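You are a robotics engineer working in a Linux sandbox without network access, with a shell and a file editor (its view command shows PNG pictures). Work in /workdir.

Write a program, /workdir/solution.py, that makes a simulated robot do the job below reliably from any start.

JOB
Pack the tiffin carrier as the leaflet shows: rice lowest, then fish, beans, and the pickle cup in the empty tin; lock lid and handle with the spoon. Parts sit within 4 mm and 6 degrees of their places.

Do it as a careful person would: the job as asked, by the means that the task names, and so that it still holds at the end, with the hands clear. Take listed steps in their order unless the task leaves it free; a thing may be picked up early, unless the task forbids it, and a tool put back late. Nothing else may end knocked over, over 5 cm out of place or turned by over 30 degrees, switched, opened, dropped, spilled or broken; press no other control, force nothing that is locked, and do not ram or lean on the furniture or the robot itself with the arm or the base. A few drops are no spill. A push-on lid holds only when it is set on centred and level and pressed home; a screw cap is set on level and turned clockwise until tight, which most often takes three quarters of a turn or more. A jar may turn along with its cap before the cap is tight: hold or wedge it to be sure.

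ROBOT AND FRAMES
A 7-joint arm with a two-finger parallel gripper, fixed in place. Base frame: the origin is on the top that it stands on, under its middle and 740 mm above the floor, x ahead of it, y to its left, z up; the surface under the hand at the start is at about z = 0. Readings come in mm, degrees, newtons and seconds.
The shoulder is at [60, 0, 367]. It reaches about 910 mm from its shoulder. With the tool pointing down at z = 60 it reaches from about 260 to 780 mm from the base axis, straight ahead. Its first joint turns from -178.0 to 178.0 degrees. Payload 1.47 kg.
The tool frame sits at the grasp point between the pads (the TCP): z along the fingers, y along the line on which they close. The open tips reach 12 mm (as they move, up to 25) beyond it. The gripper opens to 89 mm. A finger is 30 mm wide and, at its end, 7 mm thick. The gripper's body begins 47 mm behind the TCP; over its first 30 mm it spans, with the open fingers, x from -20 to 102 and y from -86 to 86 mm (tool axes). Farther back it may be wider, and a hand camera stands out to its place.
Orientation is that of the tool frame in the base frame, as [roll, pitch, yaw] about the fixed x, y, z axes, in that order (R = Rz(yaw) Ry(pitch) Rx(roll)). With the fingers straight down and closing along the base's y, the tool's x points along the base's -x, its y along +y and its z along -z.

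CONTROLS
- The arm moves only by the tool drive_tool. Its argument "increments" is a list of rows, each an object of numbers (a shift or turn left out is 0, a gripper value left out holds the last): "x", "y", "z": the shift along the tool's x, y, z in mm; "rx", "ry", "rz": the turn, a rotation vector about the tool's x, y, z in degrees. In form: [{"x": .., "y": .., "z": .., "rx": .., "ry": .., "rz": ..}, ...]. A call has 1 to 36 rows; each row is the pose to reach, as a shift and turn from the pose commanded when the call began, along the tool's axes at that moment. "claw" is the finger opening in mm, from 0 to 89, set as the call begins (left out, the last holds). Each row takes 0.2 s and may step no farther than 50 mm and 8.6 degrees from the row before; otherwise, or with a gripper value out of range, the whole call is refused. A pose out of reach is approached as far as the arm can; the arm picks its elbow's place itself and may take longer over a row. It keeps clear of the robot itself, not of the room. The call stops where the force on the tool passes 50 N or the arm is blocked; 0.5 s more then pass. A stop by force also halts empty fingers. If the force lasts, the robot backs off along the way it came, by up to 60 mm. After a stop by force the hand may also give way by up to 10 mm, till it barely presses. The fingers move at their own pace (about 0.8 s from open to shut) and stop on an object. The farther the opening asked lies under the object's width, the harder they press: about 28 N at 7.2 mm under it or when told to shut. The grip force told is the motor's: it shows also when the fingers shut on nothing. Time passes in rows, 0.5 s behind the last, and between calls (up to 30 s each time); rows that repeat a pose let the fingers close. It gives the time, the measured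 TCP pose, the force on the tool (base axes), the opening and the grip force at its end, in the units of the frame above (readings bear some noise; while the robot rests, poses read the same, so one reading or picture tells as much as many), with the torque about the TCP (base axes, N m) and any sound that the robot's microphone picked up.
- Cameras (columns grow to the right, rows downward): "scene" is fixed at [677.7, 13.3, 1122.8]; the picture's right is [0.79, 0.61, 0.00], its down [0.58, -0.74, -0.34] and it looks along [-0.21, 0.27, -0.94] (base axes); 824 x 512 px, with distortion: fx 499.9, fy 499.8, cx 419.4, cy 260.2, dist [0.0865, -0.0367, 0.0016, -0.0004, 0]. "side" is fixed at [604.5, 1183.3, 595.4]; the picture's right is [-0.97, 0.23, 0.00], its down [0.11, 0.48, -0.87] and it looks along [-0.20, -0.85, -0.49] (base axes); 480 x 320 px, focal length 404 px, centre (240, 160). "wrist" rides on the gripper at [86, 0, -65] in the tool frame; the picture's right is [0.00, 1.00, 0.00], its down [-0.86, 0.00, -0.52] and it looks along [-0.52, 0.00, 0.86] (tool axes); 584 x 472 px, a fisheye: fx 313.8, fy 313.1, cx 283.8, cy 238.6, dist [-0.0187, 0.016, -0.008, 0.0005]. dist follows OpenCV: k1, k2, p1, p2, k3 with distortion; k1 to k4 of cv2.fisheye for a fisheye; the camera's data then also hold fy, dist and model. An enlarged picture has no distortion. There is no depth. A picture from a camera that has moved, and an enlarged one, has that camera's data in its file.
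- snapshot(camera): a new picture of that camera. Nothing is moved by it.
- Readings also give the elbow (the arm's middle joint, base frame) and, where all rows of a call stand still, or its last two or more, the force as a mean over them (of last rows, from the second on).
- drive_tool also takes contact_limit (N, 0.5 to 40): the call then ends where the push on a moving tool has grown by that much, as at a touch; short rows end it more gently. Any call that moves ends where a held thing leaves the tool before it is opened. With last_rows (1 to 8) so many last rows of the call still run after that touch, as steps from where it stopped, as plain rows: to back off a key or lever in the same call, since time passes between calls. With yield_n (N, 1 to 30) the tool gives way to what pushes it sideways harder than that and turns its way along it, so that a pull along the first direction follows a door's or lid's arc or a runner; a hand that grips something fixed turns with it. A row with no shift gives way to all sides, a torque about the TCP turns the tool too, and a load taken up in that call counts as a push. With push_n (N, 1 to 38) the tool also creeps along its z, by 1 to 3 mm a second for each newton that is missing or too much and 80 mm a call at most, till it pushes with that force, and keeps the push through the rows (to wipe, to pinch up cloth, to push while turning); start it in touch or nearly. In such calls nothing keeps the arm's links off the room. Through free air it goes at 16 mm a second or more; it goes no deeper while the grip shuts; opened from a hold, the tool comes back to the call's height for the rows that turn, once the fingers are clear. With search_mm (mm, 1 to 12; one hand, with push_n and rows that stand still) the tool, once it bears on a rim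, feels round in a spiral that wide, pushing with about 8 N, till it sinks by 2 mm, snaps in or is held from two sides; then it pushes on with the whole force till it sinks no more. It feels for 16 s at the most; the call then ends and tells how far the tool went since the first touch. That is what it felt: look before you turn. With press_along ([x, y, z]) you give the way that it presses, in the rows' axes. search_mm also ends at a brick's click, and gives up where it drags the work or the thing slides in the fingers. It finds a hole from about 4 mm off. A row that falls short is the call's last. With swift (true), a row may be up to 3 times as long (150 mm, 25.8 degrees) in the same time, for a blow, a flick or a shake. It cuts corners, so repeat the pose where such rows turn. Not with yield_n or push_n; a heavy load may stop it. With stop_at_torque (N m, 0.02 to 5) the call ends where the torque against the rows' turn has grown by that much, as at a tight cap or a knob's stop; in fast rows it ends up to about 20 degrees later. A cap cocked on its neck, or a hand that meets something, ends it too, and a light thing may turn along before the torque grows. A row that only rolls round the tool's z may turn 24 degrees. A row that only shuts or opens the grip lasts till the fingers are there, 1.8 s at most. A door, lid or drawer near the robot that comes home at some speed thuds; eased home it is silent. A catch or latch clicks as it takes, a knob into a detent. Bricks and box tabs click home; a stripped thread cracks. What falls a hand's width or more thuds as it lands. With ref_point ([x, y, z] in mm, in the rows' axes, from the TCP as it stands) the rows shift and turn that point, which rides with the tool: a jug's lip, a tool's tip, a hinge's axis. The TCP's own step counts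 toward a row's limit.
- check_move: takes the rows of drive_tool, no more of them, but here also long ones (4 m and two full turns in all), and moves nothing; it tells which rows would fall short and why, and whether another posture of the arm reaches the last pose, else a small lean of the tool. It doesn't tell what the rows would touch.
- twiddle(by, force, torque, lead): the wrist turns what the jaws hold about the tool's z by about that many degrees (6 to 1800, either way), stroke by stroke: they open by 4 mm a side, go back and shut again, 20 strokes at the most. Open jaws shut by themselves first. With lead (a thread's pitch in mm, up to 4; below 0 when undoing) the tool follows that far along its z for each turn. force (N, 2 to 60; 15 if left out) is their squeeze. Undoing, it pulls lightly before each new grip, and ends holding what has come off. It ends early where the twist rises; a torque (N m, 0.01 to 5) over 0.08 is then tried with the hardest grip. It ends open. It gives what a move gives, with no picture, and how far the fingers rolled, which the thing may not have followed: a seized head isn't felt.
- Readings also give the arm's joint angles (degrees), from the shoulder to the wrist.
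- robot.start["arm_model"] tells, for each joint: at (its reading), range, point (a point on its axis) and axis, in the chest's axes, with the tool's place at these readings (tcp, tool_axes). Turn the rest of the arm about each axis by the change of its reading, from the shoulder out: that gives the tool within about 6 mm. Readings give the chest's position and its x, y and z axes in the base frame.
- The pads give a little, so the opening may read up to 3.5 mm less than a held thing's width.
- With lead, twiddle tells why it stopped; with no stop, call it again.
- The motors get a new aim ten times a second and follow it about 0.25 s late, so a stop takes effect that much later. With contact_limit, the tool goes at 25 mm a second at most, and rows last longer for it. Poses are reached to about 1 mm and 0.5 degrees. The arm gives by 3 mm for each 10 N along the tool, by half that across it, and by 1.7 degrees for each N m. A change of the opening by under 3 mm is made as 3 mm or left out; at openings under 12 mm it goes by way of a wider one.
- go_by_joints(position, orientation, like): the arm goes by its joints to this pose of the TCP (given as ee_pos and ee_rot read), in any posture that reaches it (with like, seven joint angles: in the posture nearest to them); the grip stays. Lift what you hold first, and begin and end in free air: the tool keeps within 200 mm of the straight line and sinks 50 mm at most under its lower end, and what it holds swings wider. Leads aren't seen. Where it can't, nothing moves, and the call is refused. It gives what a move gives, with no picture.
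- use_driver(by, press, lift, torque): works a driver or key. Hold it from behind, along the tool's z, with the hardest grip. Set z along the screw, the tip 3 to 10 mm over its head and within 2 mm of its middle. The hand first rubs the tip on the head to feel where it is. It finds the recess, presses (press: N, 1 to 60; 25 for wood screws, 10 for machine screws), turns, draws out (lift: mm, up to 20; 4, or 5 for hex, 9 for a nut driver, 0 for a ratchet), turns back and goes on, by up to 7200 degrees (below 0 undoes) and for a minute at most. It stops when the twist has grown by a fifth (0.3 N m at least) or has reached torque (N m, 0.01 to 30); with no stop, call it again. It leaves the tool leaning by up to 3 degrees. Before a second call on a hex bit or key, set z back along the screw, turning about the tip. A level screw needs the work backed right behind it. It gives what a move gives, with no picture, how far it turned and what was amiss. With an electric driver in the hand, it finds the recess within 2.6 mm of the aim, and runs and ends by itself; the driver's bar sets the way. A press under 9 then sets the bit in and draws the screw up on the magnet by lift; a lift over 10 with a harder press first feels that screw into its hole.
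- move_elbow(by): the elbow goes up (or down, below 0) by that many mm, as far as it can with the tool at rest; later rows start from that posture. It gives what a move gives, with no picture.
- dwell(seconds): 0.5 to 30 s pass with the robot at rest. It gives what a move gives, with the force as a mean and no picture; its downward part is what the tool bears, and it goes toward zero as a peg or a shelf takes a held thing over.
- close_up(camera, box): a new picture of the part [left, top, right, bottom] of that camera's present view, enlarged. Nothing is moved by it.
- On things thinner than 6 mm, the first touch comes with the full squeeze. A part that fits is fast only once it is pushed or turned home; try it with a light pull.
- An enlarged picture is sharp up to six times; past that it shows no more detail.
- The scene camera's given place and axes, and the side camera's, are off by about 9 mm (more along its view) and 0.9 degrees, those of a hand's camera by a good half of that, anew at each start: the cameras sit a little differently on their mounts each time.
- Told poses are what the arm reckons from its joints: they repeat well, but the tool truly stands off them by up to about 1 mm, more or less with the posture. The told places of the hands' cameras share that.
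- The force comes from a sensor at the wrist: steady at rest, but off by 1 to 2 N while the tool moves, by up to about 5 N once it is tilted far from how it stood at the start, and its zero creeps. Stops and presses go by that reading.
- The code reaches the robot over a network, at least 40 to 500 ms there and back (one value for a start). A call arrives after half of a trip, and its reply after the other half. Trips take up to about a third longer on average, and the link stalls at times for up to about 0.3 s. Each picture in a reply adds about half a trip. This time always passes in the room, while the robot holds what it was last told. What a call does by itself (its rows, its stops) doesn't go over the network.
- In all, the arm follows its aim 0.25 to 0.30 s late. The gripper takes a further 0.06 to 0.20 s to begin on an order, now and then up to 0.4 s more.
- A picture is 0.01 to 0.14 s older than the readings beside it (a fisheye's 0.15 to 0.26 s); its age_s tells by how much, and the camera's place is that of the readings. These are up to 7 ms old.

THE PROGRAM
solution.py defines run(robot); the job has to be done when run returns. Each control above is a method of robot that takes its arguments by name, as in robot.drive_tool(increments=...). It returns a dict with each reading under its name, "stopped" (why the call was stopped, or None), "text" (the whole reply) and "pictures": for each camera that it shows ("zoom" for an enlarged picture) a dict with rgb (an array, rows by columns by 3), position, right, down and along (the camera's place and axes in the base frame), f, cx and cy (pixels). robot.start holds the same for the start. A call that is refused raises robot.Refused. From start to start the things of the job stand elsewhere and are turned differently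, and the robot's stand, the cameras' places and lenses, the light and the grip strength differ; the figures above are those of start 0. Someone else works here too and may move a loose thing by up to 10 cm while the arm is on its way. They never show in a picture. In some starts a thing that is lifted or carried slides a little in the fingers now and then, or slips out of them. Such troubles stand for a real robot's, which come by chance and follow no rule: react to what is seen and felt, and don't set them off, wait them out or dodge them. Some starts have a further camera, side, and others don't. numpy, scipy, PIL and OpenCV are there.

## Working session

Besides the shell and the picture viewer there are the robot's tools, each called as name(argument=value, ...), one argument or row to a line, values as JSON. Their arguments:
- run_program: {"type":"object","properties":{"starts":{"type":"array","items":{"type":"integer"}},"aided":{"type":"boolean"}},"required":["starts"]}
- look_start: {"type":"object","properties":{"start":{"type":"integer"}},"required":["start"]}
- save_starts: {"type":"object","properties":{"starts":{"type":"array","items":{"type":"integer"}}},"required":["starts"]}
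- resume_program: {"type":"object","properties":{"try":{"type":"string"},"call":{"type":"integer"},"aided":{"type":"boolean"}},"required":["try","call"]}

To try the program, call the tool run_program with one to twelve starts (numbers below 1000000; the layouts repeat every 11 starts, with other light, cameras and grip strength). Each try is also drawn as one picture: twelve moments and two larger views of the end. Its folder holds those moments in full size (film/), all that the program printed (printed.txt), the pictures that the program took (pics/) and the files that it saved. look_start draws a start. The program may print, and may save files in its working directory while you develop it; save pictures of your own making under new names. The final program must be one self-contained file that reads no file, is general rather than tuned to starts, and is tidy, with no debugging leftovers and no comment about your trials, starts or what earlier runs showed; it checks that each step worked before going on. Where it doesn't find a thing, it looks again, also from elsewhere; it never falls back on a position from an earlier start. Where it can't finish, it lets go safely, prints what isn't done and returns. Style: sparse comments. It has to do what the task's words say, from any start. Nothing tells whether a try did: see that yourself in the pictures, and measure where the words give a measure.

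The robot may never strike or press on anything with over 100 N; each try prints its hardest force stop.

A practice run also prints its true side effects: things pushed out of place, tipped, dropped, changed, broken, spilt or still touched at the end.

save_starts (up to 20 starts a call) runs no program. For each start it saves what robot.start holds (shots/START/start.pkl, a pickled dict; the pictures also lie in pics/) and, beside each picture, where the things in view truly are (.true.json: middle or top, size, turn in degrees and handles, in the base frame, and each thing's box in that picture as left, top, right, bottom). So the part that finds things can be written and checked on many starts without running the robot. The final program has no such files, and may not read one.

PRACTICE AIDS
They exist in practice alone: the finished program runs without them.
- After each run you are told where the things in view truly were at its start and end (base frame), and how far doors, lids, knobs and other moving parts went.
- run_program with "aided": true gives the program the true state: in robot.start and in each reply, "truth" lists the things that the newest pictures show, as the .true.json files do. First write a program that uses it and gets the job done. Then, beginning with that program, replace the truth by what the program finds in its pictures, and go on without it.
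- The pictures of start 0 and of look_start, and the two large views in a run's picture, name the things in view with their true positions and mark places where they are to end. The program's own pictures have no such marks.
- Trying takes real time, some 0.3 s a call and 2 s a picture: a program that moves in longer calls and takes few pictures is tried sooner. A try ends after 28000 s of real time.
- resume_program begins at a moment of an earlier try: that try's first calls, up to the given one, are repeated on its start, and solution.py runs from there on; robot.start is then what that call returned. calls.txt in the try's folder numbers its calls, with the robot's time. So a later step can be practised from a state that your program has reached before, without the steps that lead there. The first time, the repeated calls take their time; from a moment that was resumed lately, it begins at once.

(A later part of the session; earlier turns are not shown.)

```bash
cd /workdir; cat src/e_plan.py src/f_arm.py
```

```text
# ------------------------------------------------------------------ room for the arm

SHOULDER = np.array([60, 0, 367.0])
UPPER_ARM, FOREARM = 297.7, 351.2
STAND = [box((-140, 140), (-130, 230), (66, 100)), drum(118, (0, 66)), drum(70, (100, 400), pose(60))]
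TABLE = [box((-2000, 2000), (-2000, 2000), (-500, 0))]
BLOCKED = 50.0


def fingertip(opening):
    return np.interp(opening, [30, 48, 60, 89], [25, 23, 21, 12])


def hand_balls(opening):
    """The hand as balls (x, y, z, radius) in the tool frame."""
    tip, y = fingertip(opening), opening / 2
    pairs = [(8, y + 4, tip - 7, 7), (-8, y + 4, tip - 7, 7), (6, y + 8, tip - 25, 11), (-6, y + 8, tip - 25, 11),
             (0, y + 16, tip - 50, 19), (0, 42 + 0.6 * y, -50, 20), (0, 25, -72, 27), (0, 14, -105, 36)]
    return np.vstack([pairs, np.multiply(pairs, [1, -1, 1, 1]),
                      [(0, 0, -145, 47), (0, 0, -195, 50), (0, 0, -247, 52), (90, 0, -76, 25), (62, 0, -105, 14)]])


def hand_solids(opening):
    tip, y = fingertip(opening), opening / 2
    side = [box((-16, 16), (y - 0.5, y + 9), (tip - 55, tip + 1)), box((-16, 16), (y, y + 17), (tip - 60, tip - 18)),
            box((-16, 16), (y + 5, y + 36), (-70, tip - 42)), box((-16, 16), (y + 5, 64 + 0.6 * y), (-70, -30))]
    return side + moved(side, pose(yaw=180)) + [box((-21, 21), (-52, 52), (-85, -46))]


def arm_shape(tools):
    """Wrist and elbow with the elbow on top, and how far the arm is from stretched, folded and leaning back."""
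    z = tools[:, :3, 2]
    flange = tools[:, :3, 3] - 247 * z
    out = unit((flange - SHOULDER) * [1, 1, 0])
    wrist = flange - 76 * unit(out - z * (out * z).sum(1, keepdims=True))
    span = wrist - SHOULDER
    d = norm(span, axis=1)
    rise = (np.arctan2(span[:, 2], (span * out).sum(1))
            + np.arccos(np.clip((UPPER_ARM ** 2 + d ** 2 - FOREARM ** 2) / (2 * UPPER_ARM * d), -1, 1)))
    elbow = SHOULDER + UPPER_ARM * (out * np.cos(rise)[:, None] + np.outer(np.sin(rise), [0, 0, 1]))
    return wrist, elbow, np.c_[641 - d, d - 142, 200 + UPPER_ARM * np.cos(rise)]


def polar(T):
    """A tool pose as bearing, radius, height, spin of the wrist, pitch and roll."""
    x, y, z = T[:3, 3] - SHOULDER * [1, 1, 0]
    yaw, pitch, roll = Rotation.from_matrix(T[:3, :3]).as_euler('ZYX', degrees=True)
    bearing = np.degrees(np.arctan2(y, x))
    return np.array([bearing, np.hypot(x, y), z, wrap(yaw - bearing), pitch, wrap(roll - 180)])


def from_polar(q):
    q = np.atleast_2d(q)
    a = np.radians(q[:, 0])
    T = np.tile(np.eye(4), (len(q), 1, 1))
    T[:, :3, :3] = Rotation.from_euler('ZYX', np.c_[q[:, 0] + q[:, 3], q[:, 4], q[:, 5] + 180], degrees=True).as_matrix()
    T[:, :3, 3] = np.c_[SHOULDER[0] + q[:, 1] * np.cos(a), q[:, 1] * np.sin(a), q[:, 2]]
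    return T


def progress(knots):
    """Way gone at each knot of a polar path; a degree of turn counts as 3 mm or more."""
    step = np.diff(knots, axis=0)
    shift = norm(np.c_[np.radians(step[:, 0]) * np.maximum(knots[1:, 1], knots[:-1, 1]), step[:, 1:3]], axis=1)
    turn = norm(np.c_[step[:, 0] + step[:, 3], step[:, 4:]], axis=1)
    return np.r_[0, np.cumsum(np.hypot(shift, 3 * turn) + 1e-6)]


def along(knots, ways):
    return from_polar(np.stack([np.interp(ways, progress(knots), column) for column in knots.T], 1))


def brink(sides, points):
    """0 for points well inside the table's sides, 1 at its edge, more beyond."""
    return np.clip(1 + (points[..., :2] @ sides[:, :2].T + sides[:, 2]).max(-1) / 220, 0, 2) ** 2


class Room:
    """Obstacles, each as (solids, clearance wished for), as met by the hand and its load."""

    def __init__(self, obstacles, opening, load=(), sides=None):
        self.obstacles, self.sides = [solids for solids, _ in obstacles], sides
        self.wish = np.array([wish for _, wish in obstacles] + [25, 40, 130], float)
        self.load = np.vstack([np.zeros((0, 3)), *map(hull, load)])
        self.balls = np.vstack([hand_balls(opening), np.insert(self.load, 3, 1, axis=1)])

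    def clearance(self, tools):
        wrist, elbow, limits = arm_shape(tools)
        forearm = wrist[:, None] + (elbow - wrist)[:, None] * np.linspace(0, 0.6, 4)[:, None]
        points = np.hstack([apply(tools, self.balls[:, :3]), forearm])
        radii = np.r_[self.balls[:, 3], [52] * 4]
        return np.c_[np.transpose([np.min([(gap(s, points) - radii).min(1) for s in solids], 0)
                                   for solids in self.obstacles]), limits]

    def cramp(self, clearance, least):
        return (np.clip(1 - clearance / self.wish, 0, 2) ** 2 + BLOCKED * (clearance < least)).sum(1)

    def risk(self, tools):
        """How much harm the load would do if it fell: it is best low, far from the edge and not over other things."""
        if not len(self.load):
            return 0.0
        points = apply(tools, self.load[::3])
        shadow = points * [1, 1, 0] + [0, 0, 12]
        over = np.min([gap(s, shadow).min(1) for solids in self.obstacles for s in solids], 0) < 10
        fall = (10 + points[..., 2].min(1).clip(0)) / 25
        return np.mean(fall * (1 + 3 * brink(self.sides, points.mean(1))) + 4 * over)

    def cost(self, *tools):
        """How awkward the worst of these tool poses is; BLOCKED or more if it can't be taken."""
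        spin = max(abs(polar(T)[3]) for T in tools)
        return self.cramp(self.clearance(np.array(tools)), 2).max() + 0.2 * (spin / 180) ** 2 + (spin / 175) ** 12

    def route(self, start, goal):
        """Polar knots of a short, roomy and safe way between two polar poses."""
        ends = self.clearance(from_polar([start, goal])).min(0)
        least = np.minimum(ends, np.minimum(0.6 * self.wish, 22)) - 2
        if (self.clearance(from_polar(goal)) < -3).any():
            raise Trouble('the place is out of reach')

        def price(knots, limit):
            length = progress(knots)[-1]
            if length >= limit:
                return np.inf, False
            tools = along(knots, np.linspace(0, length, int(length / 14) + 3))
            cramp = self.cramp(self.clearance(tools), least)
            return length * (1 + 8 * cramp.mean() + self.risk(tools)), cramp.max() < BLOCKED

        def draft(shares):
            return start + (goal - start) * np.r_[0, shares, 1][:, None]
        best = draft([0.25, 0.5, 0.75])
        lowest, free = price(best, np.inf)
        if free and (lowest < 1.1 * progress(best)[-1] or progress(best)[-1] < 60):
            return best
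        for i in range(900):
            if free and i >= (300 if len(self.load) else 120):
                return best
            if i % 300 < 50:
                knots = draft(np.sort(RANDOM.random(3) ** [2, 1, 0.3]))
                knots[1:4, 2] = RANDOM.choice([start[2], goal[2]]) + RANDOM.uniform(0, 160) * RANDOM.random(3)
            else:
                knots = best.copy()
            nudge = RANDOM.normal(size=(3, 4)) * [8, 60, 50, 10] * RANDOM.random((3, 1)) ** 3
            knots[1:4, :4] += nudge
            knots[1:4, 3] = np.clip(knots[1:4, 3], min(start[3], goal[3], -150), max(start[3], goal[3], 150))
            cost, clear = price(knots, lowest)
            if cost < lowest:
                best, lowest, free = knots, cost, clear
        if not free:
            raise Trouble('no free way')
        return best

# ------------------------------------------------------------------ the robot

class Arm:
    def __init__(self, robot):
        self.robot = robot
        self.read(robot.start)
        self.lens = View(robot.start['pictures']['wrist'])
        self.mount = inv(self.tool) @ self.lens.told
        self.correction, self.scene_shift = np.eye(4), np.eye(4)

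    def read(self, reply):
        self.tool = pose(*reply['ee_pos'], *reply['ee_rot'][::-1])
        self.opening, self.force = reply['grip_width'], np.array(reply['ft_force'], float)
        self.joints, self.elbow = reply['joint angles'], np.array(reply['elbow'], float)

    def drive(self, path, **options):
        """Runs a row for each pose. False if the robot stopped early."""
        path = list(path)
        while path:
            rows = [untwist(inv(self.tool) @ T) for T in path[:34]]
            rows = rows[:next((i for i, row in enumerate(rows) if norm(row[3:]) > 160), len(rows))]
            aim, path = path[len(rows) - 1], path[len(rows):]
            rows += [] if path else rows[-1:] * 2
            reply = self.robot.drive_tool(
                increments=[dict(zip(('x', 'y', 'z', 'rx', 'ry', 'rz'), row.tolist())) for row in rows], **options)
            self.read(reply)
            if reply['stopped']:
                return False
            shift, turn = apart(self.tool, aim)
            if shift > 9 or turn > 3:
                raise Trouble('the arm fell short')
        return True

    def line(self, goal, step=15, **options):
        shift, turn = apart(self.tool, goal)
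        n = int(max(shift / step, turn / min(6, step / 2))) + 1
        way = untwist(inv(self.tool) @ goal)
        return self.drive([self.tool @ twist(way * (i + 1) / n) for i in range(n)], **options)

    def settle(self, goal, step=15):
        for _ in range(3):
            shift, turn = apart(self.tool, goal)
            if shift < 0.35 and turn < 0.2:
                return
            if not self.line(goal, step):
                raise Trouble('the arm was stopped')

    def travel(self, goal, room):
        start = polar(self.tool)
        start[3] = wrap(start[3] + self.joints[6]) - self.joints[6]
        knots = room.route(start, polar(goal))
        length = progress(knots)[-1]
        ways, speed = [0], 0
        while ways[-1] < length:
            speed = min(speed + 6, 24, 4 + np.sqrt(8 * (length - ways[-1])))
            ways.append(ways[-1] + speed)
        path = along(knots, ways[1:])
        for leg in np.array_split(path, len(path) // 30 + 1):
            if not self.drive(leg):
                raise Trouble('the arm was stopped')
            self.raise_elbow()

    def raise_elbow(self):
        if arm_shape(self.tool[None])[1][0, 2] - self.elbow[2] > 15 and abs(self.joints[6]) < 150:
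            self.read(self.robot.move_elbow(by=300))

    def untangle(self):
        """Back to the plain posture; only for an empty hand in free air."""
        bearing, _, _, spin, _, _ = polar(self.tool)
        if abs(self.joints[2]) > 40 or abs(self.joints[4]) > 60:
            turn = Rotation.from_matrix(self.tool[:3, :3]).as_euler('xyz', degrees=True)
            self.read(self.robot.go_by_joints(position=self.tool[:3, 3].tolist(), orientation=turn.tolist(),
                                              like=[float(bearing), 0, 0, 110, 0, 70, float(-spin)]))

    def grip(self, opening):
        self.read(self.robot.drive_tool(increments=[{}] * 4, claw=float(opening)))

    def preview(self, tool, blockers=()):
        """The hand camera's view from this tool pose, to judge what it would show."""
        view = View(self.lens.picture, blockers=moved([*hand_solids(self.opening), *blockers], tool))
        view.camera = tool @ self.mount @ self.correction
        return view

    def scene(self):
        view = View(self.robot.snapshot(camera='scene')['pictures']['scene'])
        view.camera = self.scene_shift @ view.told
        return view

    def snapshot(self, blockers=()):
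        picture = self.robot.snapshot(camera='wrist')['pictures']['wrist']
        return View(picture, self.correction, self.preview(self.tool, blockers).blockers)

    def close_up(self, points, margin, blockers=()):
        """An enlarged picture of these points from the hand camera, with margin mm around them."""
        view = self.preview(self.tool, blockers)
        uv = view.project(np.vstack([points + step for step in margin * np.vstack([np.eye(3), -np.eye(3)])]))
        low, high = np.clip(uv.min(0), 0, view.size - 60), np.clip(uv.max(0), 0, view.size)
        corners = [*map(int, low), *map(int, np.maximum(high, low + 60))]
        picture = self.robot.close_up(camera='wrist', box=corners)['pictures']['zoom']
        return View(picture, self.correction, view.blockers)
```

```bash
cd /workdir; sed -n 1,300p src/g_job.py
```

```text
# ------------------------------------------------------------------ the job

def hold(x, y, z, depth, yaw=0, lean=0, roll=0):
    """A grip as (awkwardness, tool pose) with the thing's point (x, y, z) between the pads, depth beyond the TCP."""
    return np.hypot(lean, roll) / 40, pose(x, y, z, yaw, lean, 180 + roll) @ pose(z=-depth)


def bowl_grips(yaws, leans, bites):
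    """Grips on the spoon's bowl: best deep, and leaning so that the camera sees the tip."""
    return [((11 - bite) / 8 + abs(15 - lean) / 60, hold(BOWL, 0, 7, 25 - bite, yaw, lean)[1])
            for yaw, lean, bite in product(yaws, leans, bites)]


# seat: height in the carrier; then the jaws' opening before, during and after the grip.
Part = namedtuple('Part', 'seat opening width release grips')
TIN_GRIPS = [hold(0, y, 45 + abs(lean) / 6, 9, yaw, lean) for y, yaw, lean in product((-47.4, 47.4), (0, 180), (0, 9, -9))]
LEANS = (0, 14, -14, 27, -27)
PARTS = {
    **{name: Part(4 + 40 * i, 26, 5.5, 18, TIN_GRIPS) for i, name in enumerate(('rice', 'fish', 'beans', 'empty'))},
    'cup': Part(129, 68, 47.4, 57, [hold(0, 0, 15 + abs(lean) / 5, 14, yaw, lean)
                                    for yaw, lean in product(range(0, 360, 30), LEANS[:3])]),
    'lid': Part(164, 40, 17.4, 34, [hold(0, 0, 20 + abs(lean) / 4, 19, yaw, lean)
                                    for yaw, lean in product(range(0, 360, 30), (0, 12, -12))]),
    'handle': Part(177, 40, 16.4, 34, [hold(0, 0, 52, 8, *a) for a in product((0, 180), LEANS, LEANS)]),
    'spoon': Part(185, 42, 29.4, 42, bowl_grips([0], (15, 8, 0), (11, 8, 6))),
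}
SHIFTY = ('cup', 'spoon')
SURE = 0.42
SPINS = (0, 60, -60, 120, -120)
UPRIGHTS = SHAPES['frame'].solids[1:]
ON_REST = pose(13, 0, 14.2)
WINDOW = pose(54.7, 0, 193.8)
SPOON_SHIFT = 13.5
SPOON_HOME = WINDOW[0, 3] - TIP - SPOON_SHIFT + 0.5


def threaded(side, pitch, depth):
    """The spoon on the carrier with its tip depth past the near window; it levels out as it goes in."""
    return pose(yaw=side) @ WINDOW @ pose(pitch=pitch * np.clip(1 - depth / 40, 0, 1)) @ pose(-TIP - depth, 0, -6.25)


def cheapest(options):
    return min(options, key=lambda option: option[0])


class Job:
    def __init__(self, robot):
        self.robot, self.arm = robot, Arm(robot)
        self.at, self.packed = {}, {}
        self.held, self.grasp = None, None
        self.sides = View(robot.start['pictures']['scene']).table_sides()
        self.calibrated = False

    # ---- what is where

    def carrier(self):
        """The frame with what is packed on it."""
        frame = SHAPES['frame']
        top = [name for name in self.packed if name not in ('cup', 'handle', 'spoon')][-1:]
        patches = [(colour, z + PARTS[name].seat, points) for name in top
                   for colour, z, points in SHAPES[name].patches if colour != 'plain']
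        top += [name for name in ('handle', 'spoon') if name in self.packed]
        return Shape(np.vstack([frame.edges, *(shifted(SHAPES[name].edges, self.packed[name]) for name in top)]),
                     frame.solids + [s for name, T in self.packed.items() for s in moved(SHAPES[name].solids, T)],
                     patches or frame.patches)

    def shape(self, name):
        return self.carrier() if name == 'frame' else SHAPES[name]

    def solids(self, name):
        return moved(self.shape(name).solids, self.at[name]) if name in self.at else []

    def load(self):
        return moved(SHAPES[self.held].solids, self.grasp) if self.held else []

    def on_carrier(self, name):
        return name in PARTS and name in self.at and norm(self.at[name][:2, 3] - self.at['frame'][:2, 3]) < 40

    def around(self, *skip, **wishes):
        wishes = {'frame': 30, 'leaflet': 45, 'rest': 15, **wishes}
        return [(STAND, 25)] + [(self.solids(name), wishes.get(name, 25)) for name in self.at if name not in (*skip, self.held)]

    def room(self):
        return Room(self.around(frame=80) + [(TABLE, 18 if self.held else 90)], self.arm.opening, self.load(), self.sides)

    def travel(self, goal):
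        self.arm.travel(goal, self.room())

    def candidates(self, view, name):
        shape = self.shape(name)
        others = [other for other in self.at if self.packed and (other == 'frame') != (name == 'frame')]
        return view.search(shape.patches, shape.turns, [s for other in others for s in self.solids(other)],
                           10 * (name == 'spoon'), 8 if name == 'leaflet' else 4)

    def sightings(self, names):
        """Likely places of things in both cameras' pictures, as (score, name, pose)."""
        near, far = ({name: self.candidates(view, name) for name in names}
                     for view in (self.arm.snapshot(), self.arm.scene()))
        offsets = [near[n][0][1][:3, 3] - far[n][0][1][:3, 3] for n in names if near[n][0][0] > 0.5 < far[n][0][0]]
        offsets = [offset for offset in offsets if norm(offset) < 50]
        offset = pose(*np.median(offsets, 0)) if offsets else np.eye(4)
        self.arm.scene_shift = offset @ self.arm.scene_shift
        return ([(score, name, T) for name in names for score, T in near[name]]
                + [(score, name, offset @ T) for name in names for score, T in far[name]])

    def survey(self, wanted=()):
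        """Brings the places of all loose things up to date, from as many lookouts as the wanted ones take."""
        known = dict(self.at)
        fixed = [name for name in known if self.calibrated and (name == 'frame' or self.on_carrier(name))]
        names = [name for name in SHAPES if name not in (*self.packed, *fixed)]
        found = [(0.3 if name in wanted else 0.5, name, known[name]) for name in names if name in known]
        for turn in (-20, 20, -45, 0):
            self.travel(from_polar([polar(known['frame'])[0] + turn, 450, 380, 0, -20, 0])[0])
            self.arm.untangle()
            if self.calibrated and not self.measure('frame'):
                self.spot('frame')
            for score, name, T in self.sightings(names):
                stayed = self.calibrated and name in known and norm(T[:2, 3] - known[name][:2, 3]) < 25 and score > 0.3
                found.append((score + 0.2, name, known[name]) if stayed else (score, name, T))
            best = {name: (1, self.at[name]) for name in fixed}
            for score, name, T in sorted(found, key=lambda item: -item[0]):
                rivals = [other for n, (_, other) in best.items() if {n, name} != {'spoon', 'rest'}]
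                if name not in best and score >= 0.3 and all(norm(T[:2, 3] - other[:2, 3]) > 45 for other in rivals):
                    best[name] = score, T
            self.at.update({name: T for name, (_, T) in best.items()})
            if all(name in best and best[name][0] > 0.5 for name in wanted):
                return

    def viewpoint(self, name, spins=SPINS, angle=14):
        """A tool pose from which the hand camera sees the thing at that angle from the fingers."""
        target = lifted(self.at[name], 110 if name == 'frame' else 25)
        bearing, room, options = polar(target)[0], self.room(), []
        for spin, lean, far in product(spins, (-14, 0, 14, -28), (0, 60)):
            tool = (pose(*target[:3, 3], bearing + spin, lean, 180) @ pose(pitch=-angle)
                    @ pose(z=-(310 if name == 'frame' else 270) - far) @ pose(pitch=angle) @ pose(*-self.arm.mount[:3, 3]))
            options.append((room.cost(tool) + ((lean + angle) / 45) ** 2 + far / 400, tool))
        return cheapest(options)[1]

    def measure(self, name, rough=False):
        """Fits a thing at rest in a close-up from where the hand is; tells whether it is there."""
        shape, guess, spread = self.shape(name), self.at[name], 5 if rough else 3
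        view = self.arm.close_up(apply(guess, shape.edges[:, :3]), 8 + 2 * spread, self.load())
        if name != 'frame':
            view.blockers += moved(UPRIGHTS, self.at['frame']) if self.on_carrier(name) else self.solids('frame')
        if name == 'spoon':
            result = fit_best(view, shape, list(spoon_lies(view, guess)) if rough else [guess],
                              [spread, spread, 3, 3, 2.5, 3], pose(BOWL, 0, 7))
        else:
            if rough and len(shape.turns) == 1 and name != 'cup':
                guess, spread = fit_any_turn(view, shape.edges, shape.solids, guess).pose, 1.5
            result = fit(view, shape.edges, shape.solids, guess, [spread, spread, 0.7, 0, 0, spread * (name != 'cup')])
            if name == 'frame' and self.packed and result.support > SURE:
                result = fit(view, SHAPES['frame'].edges, shape.solids, result.pose, [1, 1, 0.5, 0, 0, 1])
            result = result._replace(pose=lifted(result.pose, guess[2, 3] - result.pose[2, 3]))
        if result.support > SURE:
            self.at[name] = result.pose
        return result.support > SURE

    def nearby(self, name):
        """Rough poses of what looks like the thing from where the hand is; near its last known place first."""
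        found = [(norm(T[:2, 3] - self.at[name][:2, 3]) / 600 - score, T)
                 for score, T in self.candidates(self.arm.snapshot(self.load()), name) if score > 0.2]
        return [T for _, T in sorted(found, key=lambda item: item[0])]

    def spot(self, name):
        last = self.at[name]
        for T in self.nearby(name)[:2]:
            self.at[name] = T
            if self.measure(name, rough=True):
                return True
        self.at[name] = last
        return False

    def find(self, name):
        for spins in (SPINS, SPINS[1:], SPINS[3:]):
            if spins != SPINS:
                self.survey([name])
            if name in self.at:
                self.travel(self.viewpoint(name, spins))
                if self.on_carrier(name) and self.measure(name) or self.spot(name):
                    return
        raise Trouble(f'the {name} is not to be seen')

    def calibrate(self):
        """Finds how the hand camera really sits on its mount, from views of the bare frame."""
        self.survey(SHAPES)
        shape, shots = SHAPES['frame'], []
        for spin, angle in ((0, 14), (0, 24), (95, 22), (95, 6), (-95, 14)):
            self.travel(self.viewpoint('frame', (spin,), angle))
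            guess = self.at['frame'] if shots else [*self.nearby('frame'), self.at['frame']][0]
            view = self.arm.close_up(apply(guess, shape.edges[:, :3]), 25)
            guess = guess if shots else fit_any_turn(view, shape.edges, shape.solids, guess).pose
            result = fit_best(view, shape, [lifted(guess, z) for z in (0, 6, -6, 12, -12, 18, -18)],
                              [6, 6, 3, 0.5, 0.5, 2], pose(z=110))
            if result.support < SURE:
                raise Trouble('the frame is not to be seen')
            self.at['frame'] = pose(*result.pose[:2, 3], 0, heading(result.pose))
            shots.append((view, result))

        def misses(x):
            rows = [x[:6] / [3, 3, 7, 0.5, 0.5, 0.5]]
            for view, result in shots:
                frame = self.at['frame'] @ pose(x[6], x[7], 0, x[8])
                seen = inv(view.camera) @ result.pose
                error = untwist(inv(frame @ pose(z=110)) @ view.told @ twist(x[:6]) @ seen @ pose(z=110))
                rows.append(error / [0.4, 0.4, 0.6, 0.15, 0.15, 0.2])
            return np.concatenate(rows)
        solution = least_squares(misses, np.zeros(9), loss='soft_l1')
        if np.abs(solution.fun).max() > 8:
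            raise Trouble('the frame has moved')
        self.arm.correction = twist(solution.x[:6])
        self.at['frame'] = self.at['frame'] @ pose(*solution.x[6:8], 0, solution.x[8])
        self.calibrated = True

    # ---- taking

    def placing(self, name, grasp):
        """The best way to bring a part held like this to its seat, as (cost, its poses on the carrier in turn)."""
        part, frame = PARTS[name], self.at['frame']
        if name == 'spoon':
            room = Room(self.around(name, frame=10), part.release)
            ways = [(-pitch / 40 + brink(self.sides, (frame @ threaded(side, 0, -22))[:3, 3]),
                     [threaded(side, pitch, depth) for depth in (-22, 0, 20, 40, SPOON_HOME)])
                    for side, pitch in product((0, 180), (0, -8, -15, -22))]
        else:
            room = Room(self.around(name, 'frame') + [(moved(UPRIGHTS, frame), 15)], part.release)
            ways = [(0, [pose(z=z, yaw=yaw) for z in (222, 180, part.seat)])
                    for yaw in range(0, 360, 30 if name == 'cup' else 180)]
        return cheapest((extra + room.cost(*(frame @ T @ inv(grasp) for T in way)), way) for extra, way in ways)

    def pick_cost(self, name, at, grip):
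        if self.on_carrier(name):
            obstacles = self.around(name, 'frame') + [(moved(UPRIGHTS, self.at['frame']), 15)]
        else:
            obstacles = self.around(name, rest=5 if name == 'spoon' else 15) + [(TABLE, 4)]
        tool = at @ grip
        return Room(obstacles, PARTS[name].opening).cost(tool, tool @ pose(z=-45), lifted(tool, 20))

    def best_grip(self, name, at):
        options = sorted(((extra + self.pick_cost(name, at, grip), grip) for extra, grip in PARTS[name].grips),
                         key=lambda option: option[0])
        return cheapest((cost + self.placing(name, inv(grip))[0], grip) for cost, grip in options[:12])

    def reach_down(self, name, grip):
        """Puts the open fingers at their place on the thing, after a last look."""
        arm = self.arm
        arm.grip(PARTS[name].opening)
        self.travel(self.at[name] @ grip @ pose(z=-45))
        if not self.measure(name):
            raise Trouble(f'the {name} has moved')
        goal = self.at[name] @ grip
        arm.settle(goal @ pose(z=-45))
        if not arm.line(goal, 4, contact_limit=4):
            raise Trouble(f'the fingers met something at the {name}')

    def grab(self, name, grip):
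        self.reach_down(name, grip)
        self.arm.grip(0)
        self.held, self.grasp = name, inv(grip)
        if not self.still_held():
            self.held = None
            self.arm.grip(PARTS[name].opening)
            raise Trouble(f'the fingers missed the {name}')

    def take(self, name, grip):
        self.grab(name, grip)
        self.arm.line(lifted(self.arm.tool, 222 - self.at[name][2, 3] if self.on_carrier(name) else 20), 6)
        self.check_grasp()

    def still_held(self):
        return abs(self.arm.opening - PARTS[self.held].width) < 3

    def check_grasp(self):
        """Measures how the part sits in the fingers; gives how far that has changed."""
        arm, shape = self.arm, SHAPES[self.held]
        if not self.still_held():
            raise Trouble(f'the {self.held} slipped out')
        guess, pads = arm.tool @ self.grasp, arm.tool @ pose(z=14)
        view = arm.close_up(apply(guess, shape.edges[:, :3]), 12)
        view.blockers += self.solids('frame')
        for wide in (1, 3):
            guesses = [lifted(pads @ pose(pitch=pitch, roll=roll) @ inv(pads) @ guess, -drop)
                       for (pitch, roll), drop in product(((0, 0), (5, 0), (-5, 0), (0, 4), (0, -4)), (0, 4, 8))]
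            result = fit_best(view, shape, guesses, wide * np.array([1.5, 0.5, 1.5, 1, 1.5, 1]), inv(guess) @ pads)
            if result.support > SURE + 0.12:
                break
        if result.support < SURE:
            raise Trouble(f'the {self.held} is not seen in the fingers')
        self.grasp = inv(arm.tool) @ result.pose
        return norm(apply(guess, shape.edges[:, :3]) - apply(result.pose, shape.edges[:, :3]), axis=1).max()

    def drag_nearer(self, name):
        """Draws a tin that is beyond a proper grip toward the base, with the fingers loosely round its wall."""
        at = self.at[name]
        out = pose(*at[:3, 3], polar(at)[0])
        options = []
        for yaw, roll in ((90, -26), (-90, 26)):
            grip = inv(at) @ out @ hold(-50, 0, 45, 9, yaw, 0, roll)[1]
            room = Room(self.around(name), PARTS[name].opening, moved(SHAPES[name].solids, inv(grip)))
```

```bash
cd /workdir; sed -n 300,570p src/g_job.py; cat dev/dbg.py; cat dev/build.py; cat dev/resume.py; cat dev/ex7.py; ls runs | tail -30
```

```text
            room = Room(self.around(name), PARTS[name].opening, moved(SHAPES[name].solids, inv(grip)))
            for swerve, way in product((0, 20, -20, 40, -40), (130, 100, 70, 45)):
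                shift = pose(*(out @ pose(yaw=swerve))[:3, 0] * -way)
                path = [pose(*shift[:3, 3] * part) @ at @ grip for part in (0, 0.5, 1)]
                left = max(0, polar(shift @ at)[1] - 680)
                options.append((room.cost(*path) + left / 30 + abs(swerve) / 200, grip, shift))
        cost, grip, shift = cheapest(options)
        if cost >= BLOCKED:
            raise Trouble(f'the {name} is out of reach')
        self.reach_down(name, grip)
        self.arm.line(shift @ self.arm.tool, 4, contact_limit=8)
        self.arm.line(self.arm.tool @ pose(z=-50), 8)
        self.at[name] = shift @ at

    def return_spoon(self):
        """Lays the spoon on its rest the way round in which it can be taken for locking."""
        self.find('rest')
        homes = [self.at['rest'] @ pose(yaw=yaw) @ ON_REST for yaw in (0, 180)]
        homes = [(self.best_grip('spoon', home)[0], home) for home in homes]
        cost, grip, home = cheapest(
            (extra + later + self.pick_cost('spoon', self.at['spoon'], grip) + self.pick_cost('spoon', home, grip), grip, home)
            for (extra, grip), (later, home) in product(bowl_grips((0, 180), (14, 7, 0, -7, -14), (11, 6, 4)), homes))
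        if cost >= BLOCKED:
            raise Trouble('the spoon is out of reach')
        self.take('spoon', grip)
        self.set_down(home)

    # ---- placing

    def let_go(self, place):
        self.arm.grip(PARTS[self.held].release)
        self.at[self.held], self.held = place, None

    def set_down(self, place):
        arm = self.arm
        self.travel(lifted(place, 20) @ inv(self.grasp))
        with suppress(Trouble):
            self.aim(lifted(place, 20))
        arm.line(lifted(arm.tool, -20.5), 2, contact_limit=3)
        self.let_go(place)
        arm.line(arm.tool @ pose(z=-45), 8)

    def sight(self, goal):
        """Measures the frame afresh on the way to this tool pose, from where the load doesn't hide it."""
        for attempt in range(3):
            frame, solids, room, options = self.at['frame'], self.solids('frame'), self.room(), []
            points = apply(frame, SHAPES['frame'].edges[::3, :3])
            offsets = (product((60, 100, 140), (-150, -110, 110, 150), (15, 45)) if self.held == 'spoon' else
                       product((-20, -50, -80), (-70, -35, 0, 35, 70), (15, 45)))
            for x, y, z in offsets:
                tool = goal.copy()
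                tool[:3, 3] = (pose(*frame[:2, 3], goal[2, 3] + z, heading(goal)) @ pose(x, y))[:3, 3]
                seen = self.arm.preview(tool, self.load()).sees(points, solids).mean()
                way = apart(tool, goal)[0] + apart(tool, self.arm.tool)[0] / 2
                options.append((0.3 * room.cost(tool) - 4 * seen + way / 250 + brink(self.sides, tool[:3, 3]), tool))
            self.travel(sorted(options, key=lambda option: option[0])[4 * attempt][1])
            if self.measure('frame') or self.spot('frame'):
                return
        raise Trouble('the frame is not to be seen')

    def aim(self, place, point=(0, 0, 0)):
        """Brings the held part to a pose, following any slide in the fingers; most exactly at this point of it."""
        arm = self.arm
        for _ in range(3):
            arm.settle(place @ inv(self.grasp), 8)
            if self.check_grasp() < 1.2:
                break
        else:
            arm.settle(place @ inv(self.grasp), 8)
        for _ in range(3):
            miss = (place - arm.tool @ self.grasp)[:3] @ [*point, 1]
            if norm(miss) > 0.35 and not arm.line(pose(*miss) @ arm.tool):
                raise Trouble('the arm was stopped')

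    def approach(self, name):
        """Carries the held part to the start of its way into the carrier; gives that way."""
        for _ in range(3):
            frame = self.at['frame']
            cost, way = self.placing(name, self.grasp)
            if cost >= BLOCKED:
                raise Trouble(f'no way to bring the {name} into the carrier')
            self.sight(frame @ way[0] @ inv(self.grasp))
            self.check_grasp()
            if max(apart(frame, self.at['frame'])) < 10:
                if name == 'spoon':
                    self.travel(self.at['frame'] @ way[0] @ inv(self.grasp))
                self.aim(self.at['frame'] @ way[0])
                return way
        raise Trouble('the frame keeps moving')

    def lower(self, name):
        """Lowers the held part over the uprights onto its seat and lets it go."""
        arm = self.arm
        for _ in range(4):
            seat = self.at['frame'] @ self.approach(name)[-1]
            start, height = arm.tool, seat[2, 3]
            goal = lifted(start, height - (start @ self.grasp)[2, 3])
            try:
                for above, step, limit in ((max(165 - height, 8), 3, 4), (8, 5, 4), (-4, 1.5, 5)):
                    if not arm.line(lifted(goal, above), step, contact_limit=limit):
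                        break
                if (arm.tool @ self.grasp)[2, 3] > height + 2 or not self.still_held():
                    self.check_grasp()
                if (arm.tool @ self.grasp)[2, 3] < height + 2:
                    return self.let_go(seat)
            finally:
                arm.line(lifted(arm.tool, start[2, 3] - arm.tool[2, 3]), 5 if self.held else 12)
        raise Trouble(f'the {name} does not go down')

    def slide(self, side, pitch, depth, step, limit):
        """Moves the held spoon along its way through the windows; False if it meets something."""
        arm, frame, force = self.arm, self.at['frame'], self.arm.force
        start = -(inv(frame @ pose(yaw=side) @ WINDOW) @ arm.tool @ self.grasp @ pose(TIP, 0, 6.25))[0, 3]
        held = inv(frame @ threaded(side, pitch, start)) @ arm.tool
        depths = np.linspace(start, depth, int(abs(depth - start) / step) + 2)[1:]
        return (arm.drive([frame @ threaded(side, pitch, d) @ held for d in depths], contact_limit=limit)
                and norm((arm.force - force)[:2]) < limit - 0.5)

    def thread(self):
        """Brings the held spoon's tip through both windows; gives the side from which."""
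        for rise in (0.5, -1, 2, 0.5):
            way = self.approach('spoon')
            side, pitch = heading(way[-1]), polar(way[0])[4]
            self.sight_window(side)
            with suppress(Trouble):
                for before, through in ((-7, 12), (100, 120)):
                    if not self.slide(side, pitch, before, 4, 3):
                        break
                    raised = pose(BOWL, pitch=rise / 2.9) @ pose(-BOWL)
                    self.aim(self.at['frame'] @ threaded(side, pitch, before) @ raised, (TIP, 0, 6))
                    if not self.slide(side, pitch, through, 1.5, 3):
                        break
                else:
                    return side
            if not self.still_held():
                raise Trouble('the spoon slipped out')
            self.slide(side, pitch, -22, 3, 15)
        raise Trouble('the spoon does not go through')

    def lock(self):
        """Slides the held spoon through both windows and lets it go."""
        arm = self.arm
        self.slide(self.thread(), 0, SPOON_HOME, 2, 5)
        arm.line(lifted(arm.tool, -1.2), 1)
        self.let_go(arm.tool @ self.grasp)
        arm.line(arm.tool @ pose(z=-45), 6)

    def nudge(self, name):
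        """Shifts the cup in its tin, or the spoon in the windows, to its place."""
        arm, place = self.arm, self.at['frame'] @ self.seat(name)
        miss = place[:2, 3] - self.at[name][:2, 3]
        cost, grip = cheapest((extra + self.pick_cost(name, self.at[name], grip), grip) for extra, grip in PARTS[name].grips)
        if cost >= BLOCKED:
            raise Trouble(f'the {name} is out of reach')
        self.grab(name, grip)
        start = arm.tool
        for goal in (lifted(start, 1), pose(*miss, 1) @ start, pose(*miss) @ start):
            arm.line(goal, 1.5, contact_limit=5)
        self.let_go(place)
        arm.line(lifted(arm.tool, 270 - arm.tool[2, 3]), 8)

    def sight_window(self, side):
        """Measures the near window in the same view as the spoon's tip."""
        window = self.at['frame'] @ pose(yaw=side) @ WINDOW
        view = self.arm.close_up(window[None, :3, 3], 32, self.load())
        result = fit(view, SHAPES['frame'].edges, self.carrier().solids, self.at['frame'], [0.3, 1.5, 1, 0, 0, 0], window)
        if result.support > SURE:
            self.at['frame'] = result.pose

    def seat(self, name):
        """Where on the carrier a part belongs, the way round that it is."""
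        side = 180 * round((heading(self.at[name]) - heading(self.at['frame'])) / 180)
        return pose(z=PARTS[name].seat, yaw=side) @ pose(SPOON_SHIFT * (name == 'spoon'))

    def check_seat(self, name):
        """Looks at the carrier from above; the part counts as packed only if it sits at its place."""
        shape = SHAPES[name]
        self.at['frame'] = lifted(self.at['frame'], -self.at['frame'][2, 3])
        self.packed[name] = seat = self.seat(name)
        try:
            self.travel(self.viewpoint('frame'))
            self.measure('frame')
        finally:
            del self.packed[name]
        place = self.at['frame'] @ seat
        view = self.arm.close_up(apply(place, shape.edges[:, :3]), 30 if name == 'cup' else 12)
        view.blockers += self.solids('frame') if name == 'spoon' else moved(UPRIGHTS, self.at['frame'])
        result = max((fit(view, shape.edges, shape.solids, place, [wide, wide, 0.3, 1, 1, 2 * (name != 'cup')])
                      for wide in (2, 8)), key=lambda r: r.support)
        shift, turn = apart(place, result.pose)
        del self.at[name]
        if result.support > SURE and shift < (2.3 if name in SHIFTY else 3.5) and turn < 5:
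            self.packed[name] = seat
        elif result.support > SURE:
            self.at[name] = result.pose
        return name in self.packed

    # ---- the steps

    def prepare(self):
        arm = self.arm
        arm.line(lifted(arm.tool, 380 - arm.tool[2, 3]), 20)
        score, T = self.candidates(View(self.robot.start['pictures']['scene']), 'frame')[0]
        self.at['frame'] = T if score > 0.5 else pose(*arm.tool[:2, 3])
        self.persist(self.calibrate)

    def fetch(self, name):
        """Finds a loose part and takes it in a grip that will do for packing."""
        for _ in range(3):
            self.survey()
            self.find(name)
            if name == 'spoon' and 'rest' in self.at:
                self.spot('rest')
            cost, grip = self.best_grip(name, self.at[name])
            if cost < BLOCKED:
                return self.take(name, grip)
            if name == 'spoon':
                self.return_spoon()
            elif PARTS[name].grips is TIN_GRIPS:
                self.drag_nearer(name)
        raise Trouble(f'the {name} is out of reach')

    def pack(self, name):
        for _ in range(4):
            if self.on_carrier(name) and self.check_seat(name):
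                return
            if self.on_carrier(name) and name in SHIFTY:
                self.nudge(name)
            else:
                self.fetch(name)
                self.lock() if name == 'spoon' else self.lower(name)
        raise Trouble(f'the {name} does not sit at its place')

    def persist(self, step):
        for tries_left in reversed(range(8)):
            try:
                return step()
            except (Trouble, self.robot.Refused) as trouble:
                print(f'Trouble: {trouble}.')
                self.free_hand()
                if not tries_left:
                    raise

    def free_hand(self):
        """Sets down what is still held, if possible where it was taken, and draws the hand back."""
        arm = self.arm
        with suppress(Trouble, self.robot.Refused):
            if self.held and self.still_held():
                self.set_down(self.at[self.held])
        with suppress(Trouble, self.robot.Refused):
            if self.held and self.still_held():
                arm.line(lifted(arm.tool, -(arm.tool @ self.grasp)[2, 3]), 4, contact_limit=3)
        if self.held:
            name, last = self.held, arm.tool @ self.grasp
            self.let_go(pose(*last[:2, 3], 0, heading(last)))
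            self.at[name][2, 3] = PARTS[name].seat * self.on_carrier(name)
        with suppress(Trouble, self.robot.Refused):
            backs = np.array([arm.tool @ pose(z=-45 * k) for k in range(6)])
            clearance = self.room().clearance(backs)[:, :-3].min(1)
            arm.line(backs[np.argmax(np.minimum(clearance, 15))], 8)


def run(robot):
    job = Job(robot)
    try:
        job.prepare()
        for name in PARTS:
            job.persist(lambda: job.pack(name))
        print('The carrier is packed and locked.')
    except (Trouble, robot.Refused) as trouble:
        print(f'Not done ({trouble}):', ', '.join(name for name in PARTS if name not in job.packed))
# ---- development tracing (never part of the final file)
import pickle as _pk, time as _time, inspect as _insp, traceback as _tb
np.set_printoptions(precision=1, suppress=True, linewidth=200)
_LF = [None]; _LAST = [None]; _N = [0]; _J = [None]; _TRUTH = {}; _T0 = _time.time(); _CLK = [0, 0]
_SH = {'carrier frame': 'frame', 'rice tin': 'rice', 'chilli fish tin': 'fish', 'bean tin': 'beans', 'empty tin': 'empty', 'pickle cup': 'cup', 'carrier lid': 'lid', 'carrying handle': 'handle', 'locking spoon': 'spoon', 'spoon rest': 'rest'}
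def _show(T): return np.r_[T[:3, 3], Rotation.from_matrix(T[:3, :3]).as_euler('ZYX', degrees=True)]
_print = print
def _log(*a):
    with open('log.txt', 'a') as f: _print('[%d %.0f]' % (_CLK[1], _CLK[0]), *a, file=f)
def print(*a): _log(*a); _print(*a)
class _Robot:
    def __init__(s, r): s.r = r; s.start = r.start; s.Refused = r.Refused
    def __getattr__(s, k):
        def f(**kw):
            r = getattr(s.r, k)(**kw); _CLK[0] = r.get('clock', _CLK[0]); _CLK[1] += 1
            for t in r.get('truth') or []:
                n = _SH.get(t['name'], t['name']); new = (t['centre'][:2], t['foot_top_z'][0], t['yaw'], t['tilt'])
                if n in _TRUTH and _J[0] and n != _J[0].held and (norm(np.subtract(new[0], _TRUTH[n][0])) > 3 or abs(new[1] - _TRUTH[n][1]) > 3) and n != _LAST[0]:
                    _log('  ** MOVED', n, _TRUTH[n], '->', new)
                _TRUTH[n] = new
            if _J[0] and _J[0].held: _LAST[0] = _J[0].held
            if r.get('stopped') or 'short' in r.get('text', '') or 'sound' in r.get('text', '') or 'heard' in r.get('text', ''):
                _log('  !', k, r.get('stopped'), [l for l in r['text'].split('\n') if 'short' in l or 'sound' in l or 'heard' in l], r['ee_pos'], 'F', r['ft_force'], 'w', r['grip_width'], 'q', np.round(r['joint angles']))
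            if k in ('move_elbow', 'go_by_joints'): _log('  ', k, np.round(r['joint angles']))
            return r
        return f
_fit = fit
def fit(view, edges, solids, guess, spread, pivot=None):
    r = _fit(view, edges, solids, guess, spread, pivot)
    who = [f.function for f in _insp.stack(0)[1:6] if f.function[0] not in '<_']
    if not hasattr(view, 'n'):
        _N[0] += 1; view.n = _N[0]; view.fits = []
    view.fits.append(dict(edges=edges, solids=[tuple(s) for s in solids], guess=guess, spread=spread, pivot=pivot, fit=tuple(r), who=who))
    p = dict(view.picture); p['rgb'] = cv2.imencode('.jpg', p['rgb'], [1, 98, cv2.IMWRITE_JPEG_SAMPLING_FACTOR, cv2.IMWRITE_JPEG_SAMPLING_FACTOR_444])[1]
    j = _J[0]
    _pk.dump(dict(pic=p, camera=view.camera, blockers=[tuple(s) for s in view.blockers], fits=view.fits, tool=j.arm.tool, held=j.held, packed=list(j.packed), truth=dict(_TRUTH)), open('v%03d.pkl' % view.n, 'wb'))
    _LF[0] = r
    return r
def _wrap(cls, name, after):
    old = getattr(cls, name)
    def new(self, *a, **k):
        try: r = old(self, *a, **k)
        except Trouble as e:
            _log('  x', name, e); raise
        after(self, r, *a, **k); return r
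    setattr(cls, name, new)
def _lastfit(): return _LF[0]
def _m(j, r, name, *a, **k): _log('measure', name, 'v%d' % _N[0], '%.2f' % _LF[0].support, _show(_LF[0].pose)[:6 if name == 'spoon' else 4], _TRUTH.get(name, ''))
_wrap(Job, 'measure', _m)
_sv = Job.survey
def _s(j, *a):
    old = dict(j.at); _sv(j, *a)
    ch = {n: (T[:2, 3].round().tolist(), round(heading(T))) for n, T in j.at.items() if n not in old or old[n] is not T}
    bad = {n: (T[:2, 3].round().tolist(), _TRUTH[n][0]) for n, T in j.at.items() if n in _TRUTH and n != j.held and norm(T[:2, 3] - _TRUTH[n][0]) > 25}
    _log('survey', ch)
    if bad: _log('  ** WRONG', bad)
Job.survey = _s
_wrap(Job, 'calibrate', lambda j, r: _log('calib', untwist(j.arm.correction) * [1, 1, 1, 10, 10, 10], _show(j.at['frame'])[:4]))
_wrap(Job, 'check_grasp', lambda j, r: _log('grasp', j.held, 'v%d' % _N[0], '%.2f d=%.1f' % (_LF[0].support, r), 'off', untwist(j.grasp @ j._grip), 'at', _show(j.arm.tool @ j.grasp), _TRUTH.get(j.held, ''), 'F', j.arm.force, 'w', j.arm.opening))
_take = Job.grab
def _t(j, name, grip):
    j._grip = grip; _log('take', name, 'polar', polar(j.at[name] @ grip), 'grip', _show(grip)); return _take(j, name, grip)
Job.grab = _t
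_lg = Job.let_go
def _l(j, *a):
    _log('let go', j.held, _show(inv(j.at['frame']) @ j.arm.tool @ j.grasp), 'F', j.arm.force, 'q', np.round(j.arm.joints)); _lg(j, *a)
Job.let_go = _l
_ap = apart
def apart(A, B):
    if _insp.stack(0)[1].function == 'check_seat': _log('seat v%d %.2f' % (_N[0], _LF[0].support), untwist(inv(A) @ B))
    return _ap(A, B)
_wrap(Job, 'sight_window', lambda j, r, *a: _log('window v%d' % _N[0], '%.2f' % _LF[0].support, _show(j.at['frame'])[:4], 'polar', polar(j.arm.tool)))
_wrap(Job, 'drag_nearer', lambda j, r, n: _log('dragged', _show(j.at[n])[:4]))
_cand = Job.candidates
def _c(j, view, name):
    r = _cand(j, view, name)
    if not hasattr(view, 'sc'):
        view.sc = []; _N[0] += 1; view.k = _N[0]
        p = dict(view.picture); p['rgb'] = cv2.imencode('.jpg', p['rgb'], [1, 98, cv2.IMWRITE_JPEG_SAMPLING_FACTOR, cv2.IMWRITE_JPEG_SAMPLING_FACTOR_444])[1]
        _pk.dump(dict(pic=p, camera=view.camera, blockers=[tuple(s) for s in view.blockers], fits=[], tool=j.arm.tool, held=j.held, packed=list(j.packed), truth=dict(_TRUTH)), open('v%03d.pkl' % view.k, 'wb'))
    view.sc.append('%s %.2f' % (name, r[0][0]))
    if name == 'leaflet' or 'nearby' in [f.function for f in _insp.stack(0)[1:3]]: _log('search v%d' % view.k, view.picture.get('model'), *view.sc)
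    return r
Job.candidates = _c
_init = Job.__init__
def _i(j, robot): _J[0] = j; _init(j, robot)
Job.__init__ = _i
_run = run
def run(robot):
    try: _run(_Robot(robot))
    except Exception: print(_tb.format_exc())
    _log('real time %.0f' % (_time.time() - _T0))
import glob,sys
s='\n'.join(open(f).read().rstrip('\n')+'\n' for f in sorted(glob.glob('/workdir/src/*.py')))
s=s.replace('\n\n# -----','\n\n\n# -----').replace('\n\n\n\n','\n\n\n').replace('\n\n\n\n','\n\n\n')
open('/workdir/dev/sol.py','w').write(s)
if len(sys.argv)>1:
    if sys.argv[1]!='final': s+='\n\n'+open(sys.argv[1]).read()
    open('/workdir/solution.py','w').write(s)
# resume.py RUN CALL [experiment.py]: builds solution.py that goes on from that call
import sys,re,glob,subprocess,numpy as np
run,call=sys.argv[1],int(sys.argv[2])
d=glob.glob(f'/workdir/runs/{run}*')[0]; f=glob.glob(d+'/log.txt') or [d+'/printed.txt']
num=lambda s:[float(x) for x in s.split()]
packed={}; cal=fr=None; at={}; last=None
for l in open(f[0]):
    m=re.match(r'\[(\d+) \d+\] (.*)',l)
    if not m: continue
    if int(m[1])>call: break
    t=m[2]
    if t.startswith('calib'): cal=num(re.findall(r'\[([^\]]*)\]',t)[0])
    if t.startswith('survey'): at.update(eval(t[7:]))
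    if t.startswith('measure frame') and float(t.split()[3])>.42: fr=num(re.findall(r'\[([^\]]*)\]',t)[0])
    if t.startswith('let go'): last=t.split()[2]
    if t.startswith('seat'): packed[last]=1
subprocess.run(['python3','/workdir/dev/build.py','/workdir/dev/dbg.py'])
s=open('/workdir/solution.py').read()
s+=f'''
def _prep(j):
    j.arm.correction = twist(np.array({cal}) / [1, 1, 1, 10, 10, 10])
    j.at = {{n: pose(*p, 14 * (n == 'spoon'), a + 1e-3) for n, (p, a) in {at}.items() if n not in {list(packed)}}}
    j.at['frame'] = pose({fr[0]}, {fr[1]}, 0, {fr[3]})
    j.calibrated = True
    j.packed = {{n: pose(z=PARTS[n].seat) for n in {list(packed)}}}
    _log('calib', np.array({cal})); _log('survey', {at})
Job.prepare = _prep
_pack = Job.pack
Job.pack = lambda j, n: None if n in j.packed else _pack(j, n)
_run2 = run
def run(robot):
    st = robot.drive_tool(increments=[{{}}]); st = dict(st); st['pictures'] = dict(robot.snapshot(camera='wrist')['pictures'])
    class R:
        start = st; Refused = robot.Refused
        def __getattr__(s, k): return getattr(robot, k)
    _CLK[1] = {call} + 2
    _run2(R())
'''
if len(sys.argv)>3: s+=open(sys.argv[3]).read()
open('/workdir/solution.py','w').write(s)
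# how parts land when let go at carrying height
def run(robot):
    j = Job(robot); arm = j.arm
    SH = {'carrier frame': 'frame', 'rice tin': 'rice', 'chilli fish tin': 'fish', 'bean tin': 'beans', 'empty tin': 'empty', 'pickle cup': 'cup', 'carrier lid': 'lid', 'carrying handle': 'handle', 'locking spoon': 'spoon', 'spoon rest': 'rest', 'leaflet': 'leaflet'}
    T = {}
    def look(cam='scene'):
        for t in robot.snapshot(camera=cam).get('truth') or []:
            n = SH[t['name']]; T[n] = t
            j.at[n] = pose(*t['centre'][:2], 14.2 if n == 'spoon' and t['foot_top_z'][0] > 10 else 0, t['yaw'])
    arm.line(lifted(arm.tool, 380 - arm.tool[2, 3]), 20)
    look(); j.at.pop('leaflet', None)
    b = polar(j.at['frame'])[0]
    arm.travel(from_polar([b - 20, 450, 380, 0, -20, 0])[0], j.room()); arm.untangle(); look(); look('wrist')
    lf = j.at.pop('leaflet', None)
    sc, L = j.candidates(arm.scene(), 'leaflet')[0]; j.at['leaflet'] = L
    rng = np.random.default_rng(int(abs(b) * 1000))
    out = []
    for name in ['cup', 'cup', 'cup', 'lid', 'spoon', 'handle', 'empty', 'rice']:
        try:
            if T[name]['tilt'] > 20 or T[name]['foot_top_z'][0] < -50: continue
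            lf = j.at['leaflet']
            at = j.at[name]
            cost, grip = cheapest((e + j.pick_cost(name, at, g), g) for e, g in PARTS[name].grips)
            if cost > BLOCKED: continue
            arm.grip(PARTS[name].opening)
            j.travel(at @ grip @ pose(z=-45)); arm.line(at @ grip, 8); arm.grip(PARTS[name].squeeze)
            j.held, j.grasp = name, inv(grip)
            arm.line(lifted(arm.tool, 20), 6)
            # free spot near the frame
            best = None
            for _ in range(300):
                a = rng.uniform(0, 6.3); p = j.at['frame'][:2, 3] + rng.uniform(150, 260) * np.array([np.cos(a), np.sin(a)])
                d = min(gap(s, np.array([[*p, 5.0]]))[0] for n in j.at if n != name for s in j.solids(n))
                r = norm(p - [60, 0]); 
                edge = (inv(lf) @ [*p, 0, 1])[1]
                if 300 < r < 600 and edge > -420 and (best is None or d > best[0]): best = d, p
            d, p = best
            q = polar(arm.tool); goal = from_polar([np.degrees(np.arctan2(p[1], p[0] - 60)), norm(p - [60, 0]), q[2] + (170 if name == 'spoon' else 215), *q[3:]])[0]
            goal[:2, 3] += p - (goal @ j.grasp)[:2, 3]
            j.travel(goal)
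            if not j.still_held(): out.append(f'{name}: slipped'); 
            arm.grip(PARTS[name].opening); j.held = None
            robot.dwell(seconds=2)
            look('wrist'); look(); j.at['leaflet'] = lf
            t = T[name]
            out.append(f"{name}: free {d:.0f} moved {norm(t['centre'][:2] - p):.0f} tilt {t['tilt']} z {t['centre'][2]}")
        except Trouble as e:
            out.append(f'{name}: {e}')
            arm.grip(60); j.held = None; arm.line(lifted(arm.tool, 380 - arm.tool[2, 3]), 20); look('wrist'); look(); j.at['leaflet'] = lf
    print('; '.join(out))
015_start7
015_start8
015_start9
016_start0
016_start1
016_start15
016_start2
016_start3
016_start5
016_start8
016_start9
017_start0
017_start1
017_start2
017_start3
017_start5
017_start6
017_start7
017_start9
018_start11
018_start12
018_start13
018_start14
018_start16
018_start17
018_start18
018_start19
018_start20
018_start21
018_start26
```

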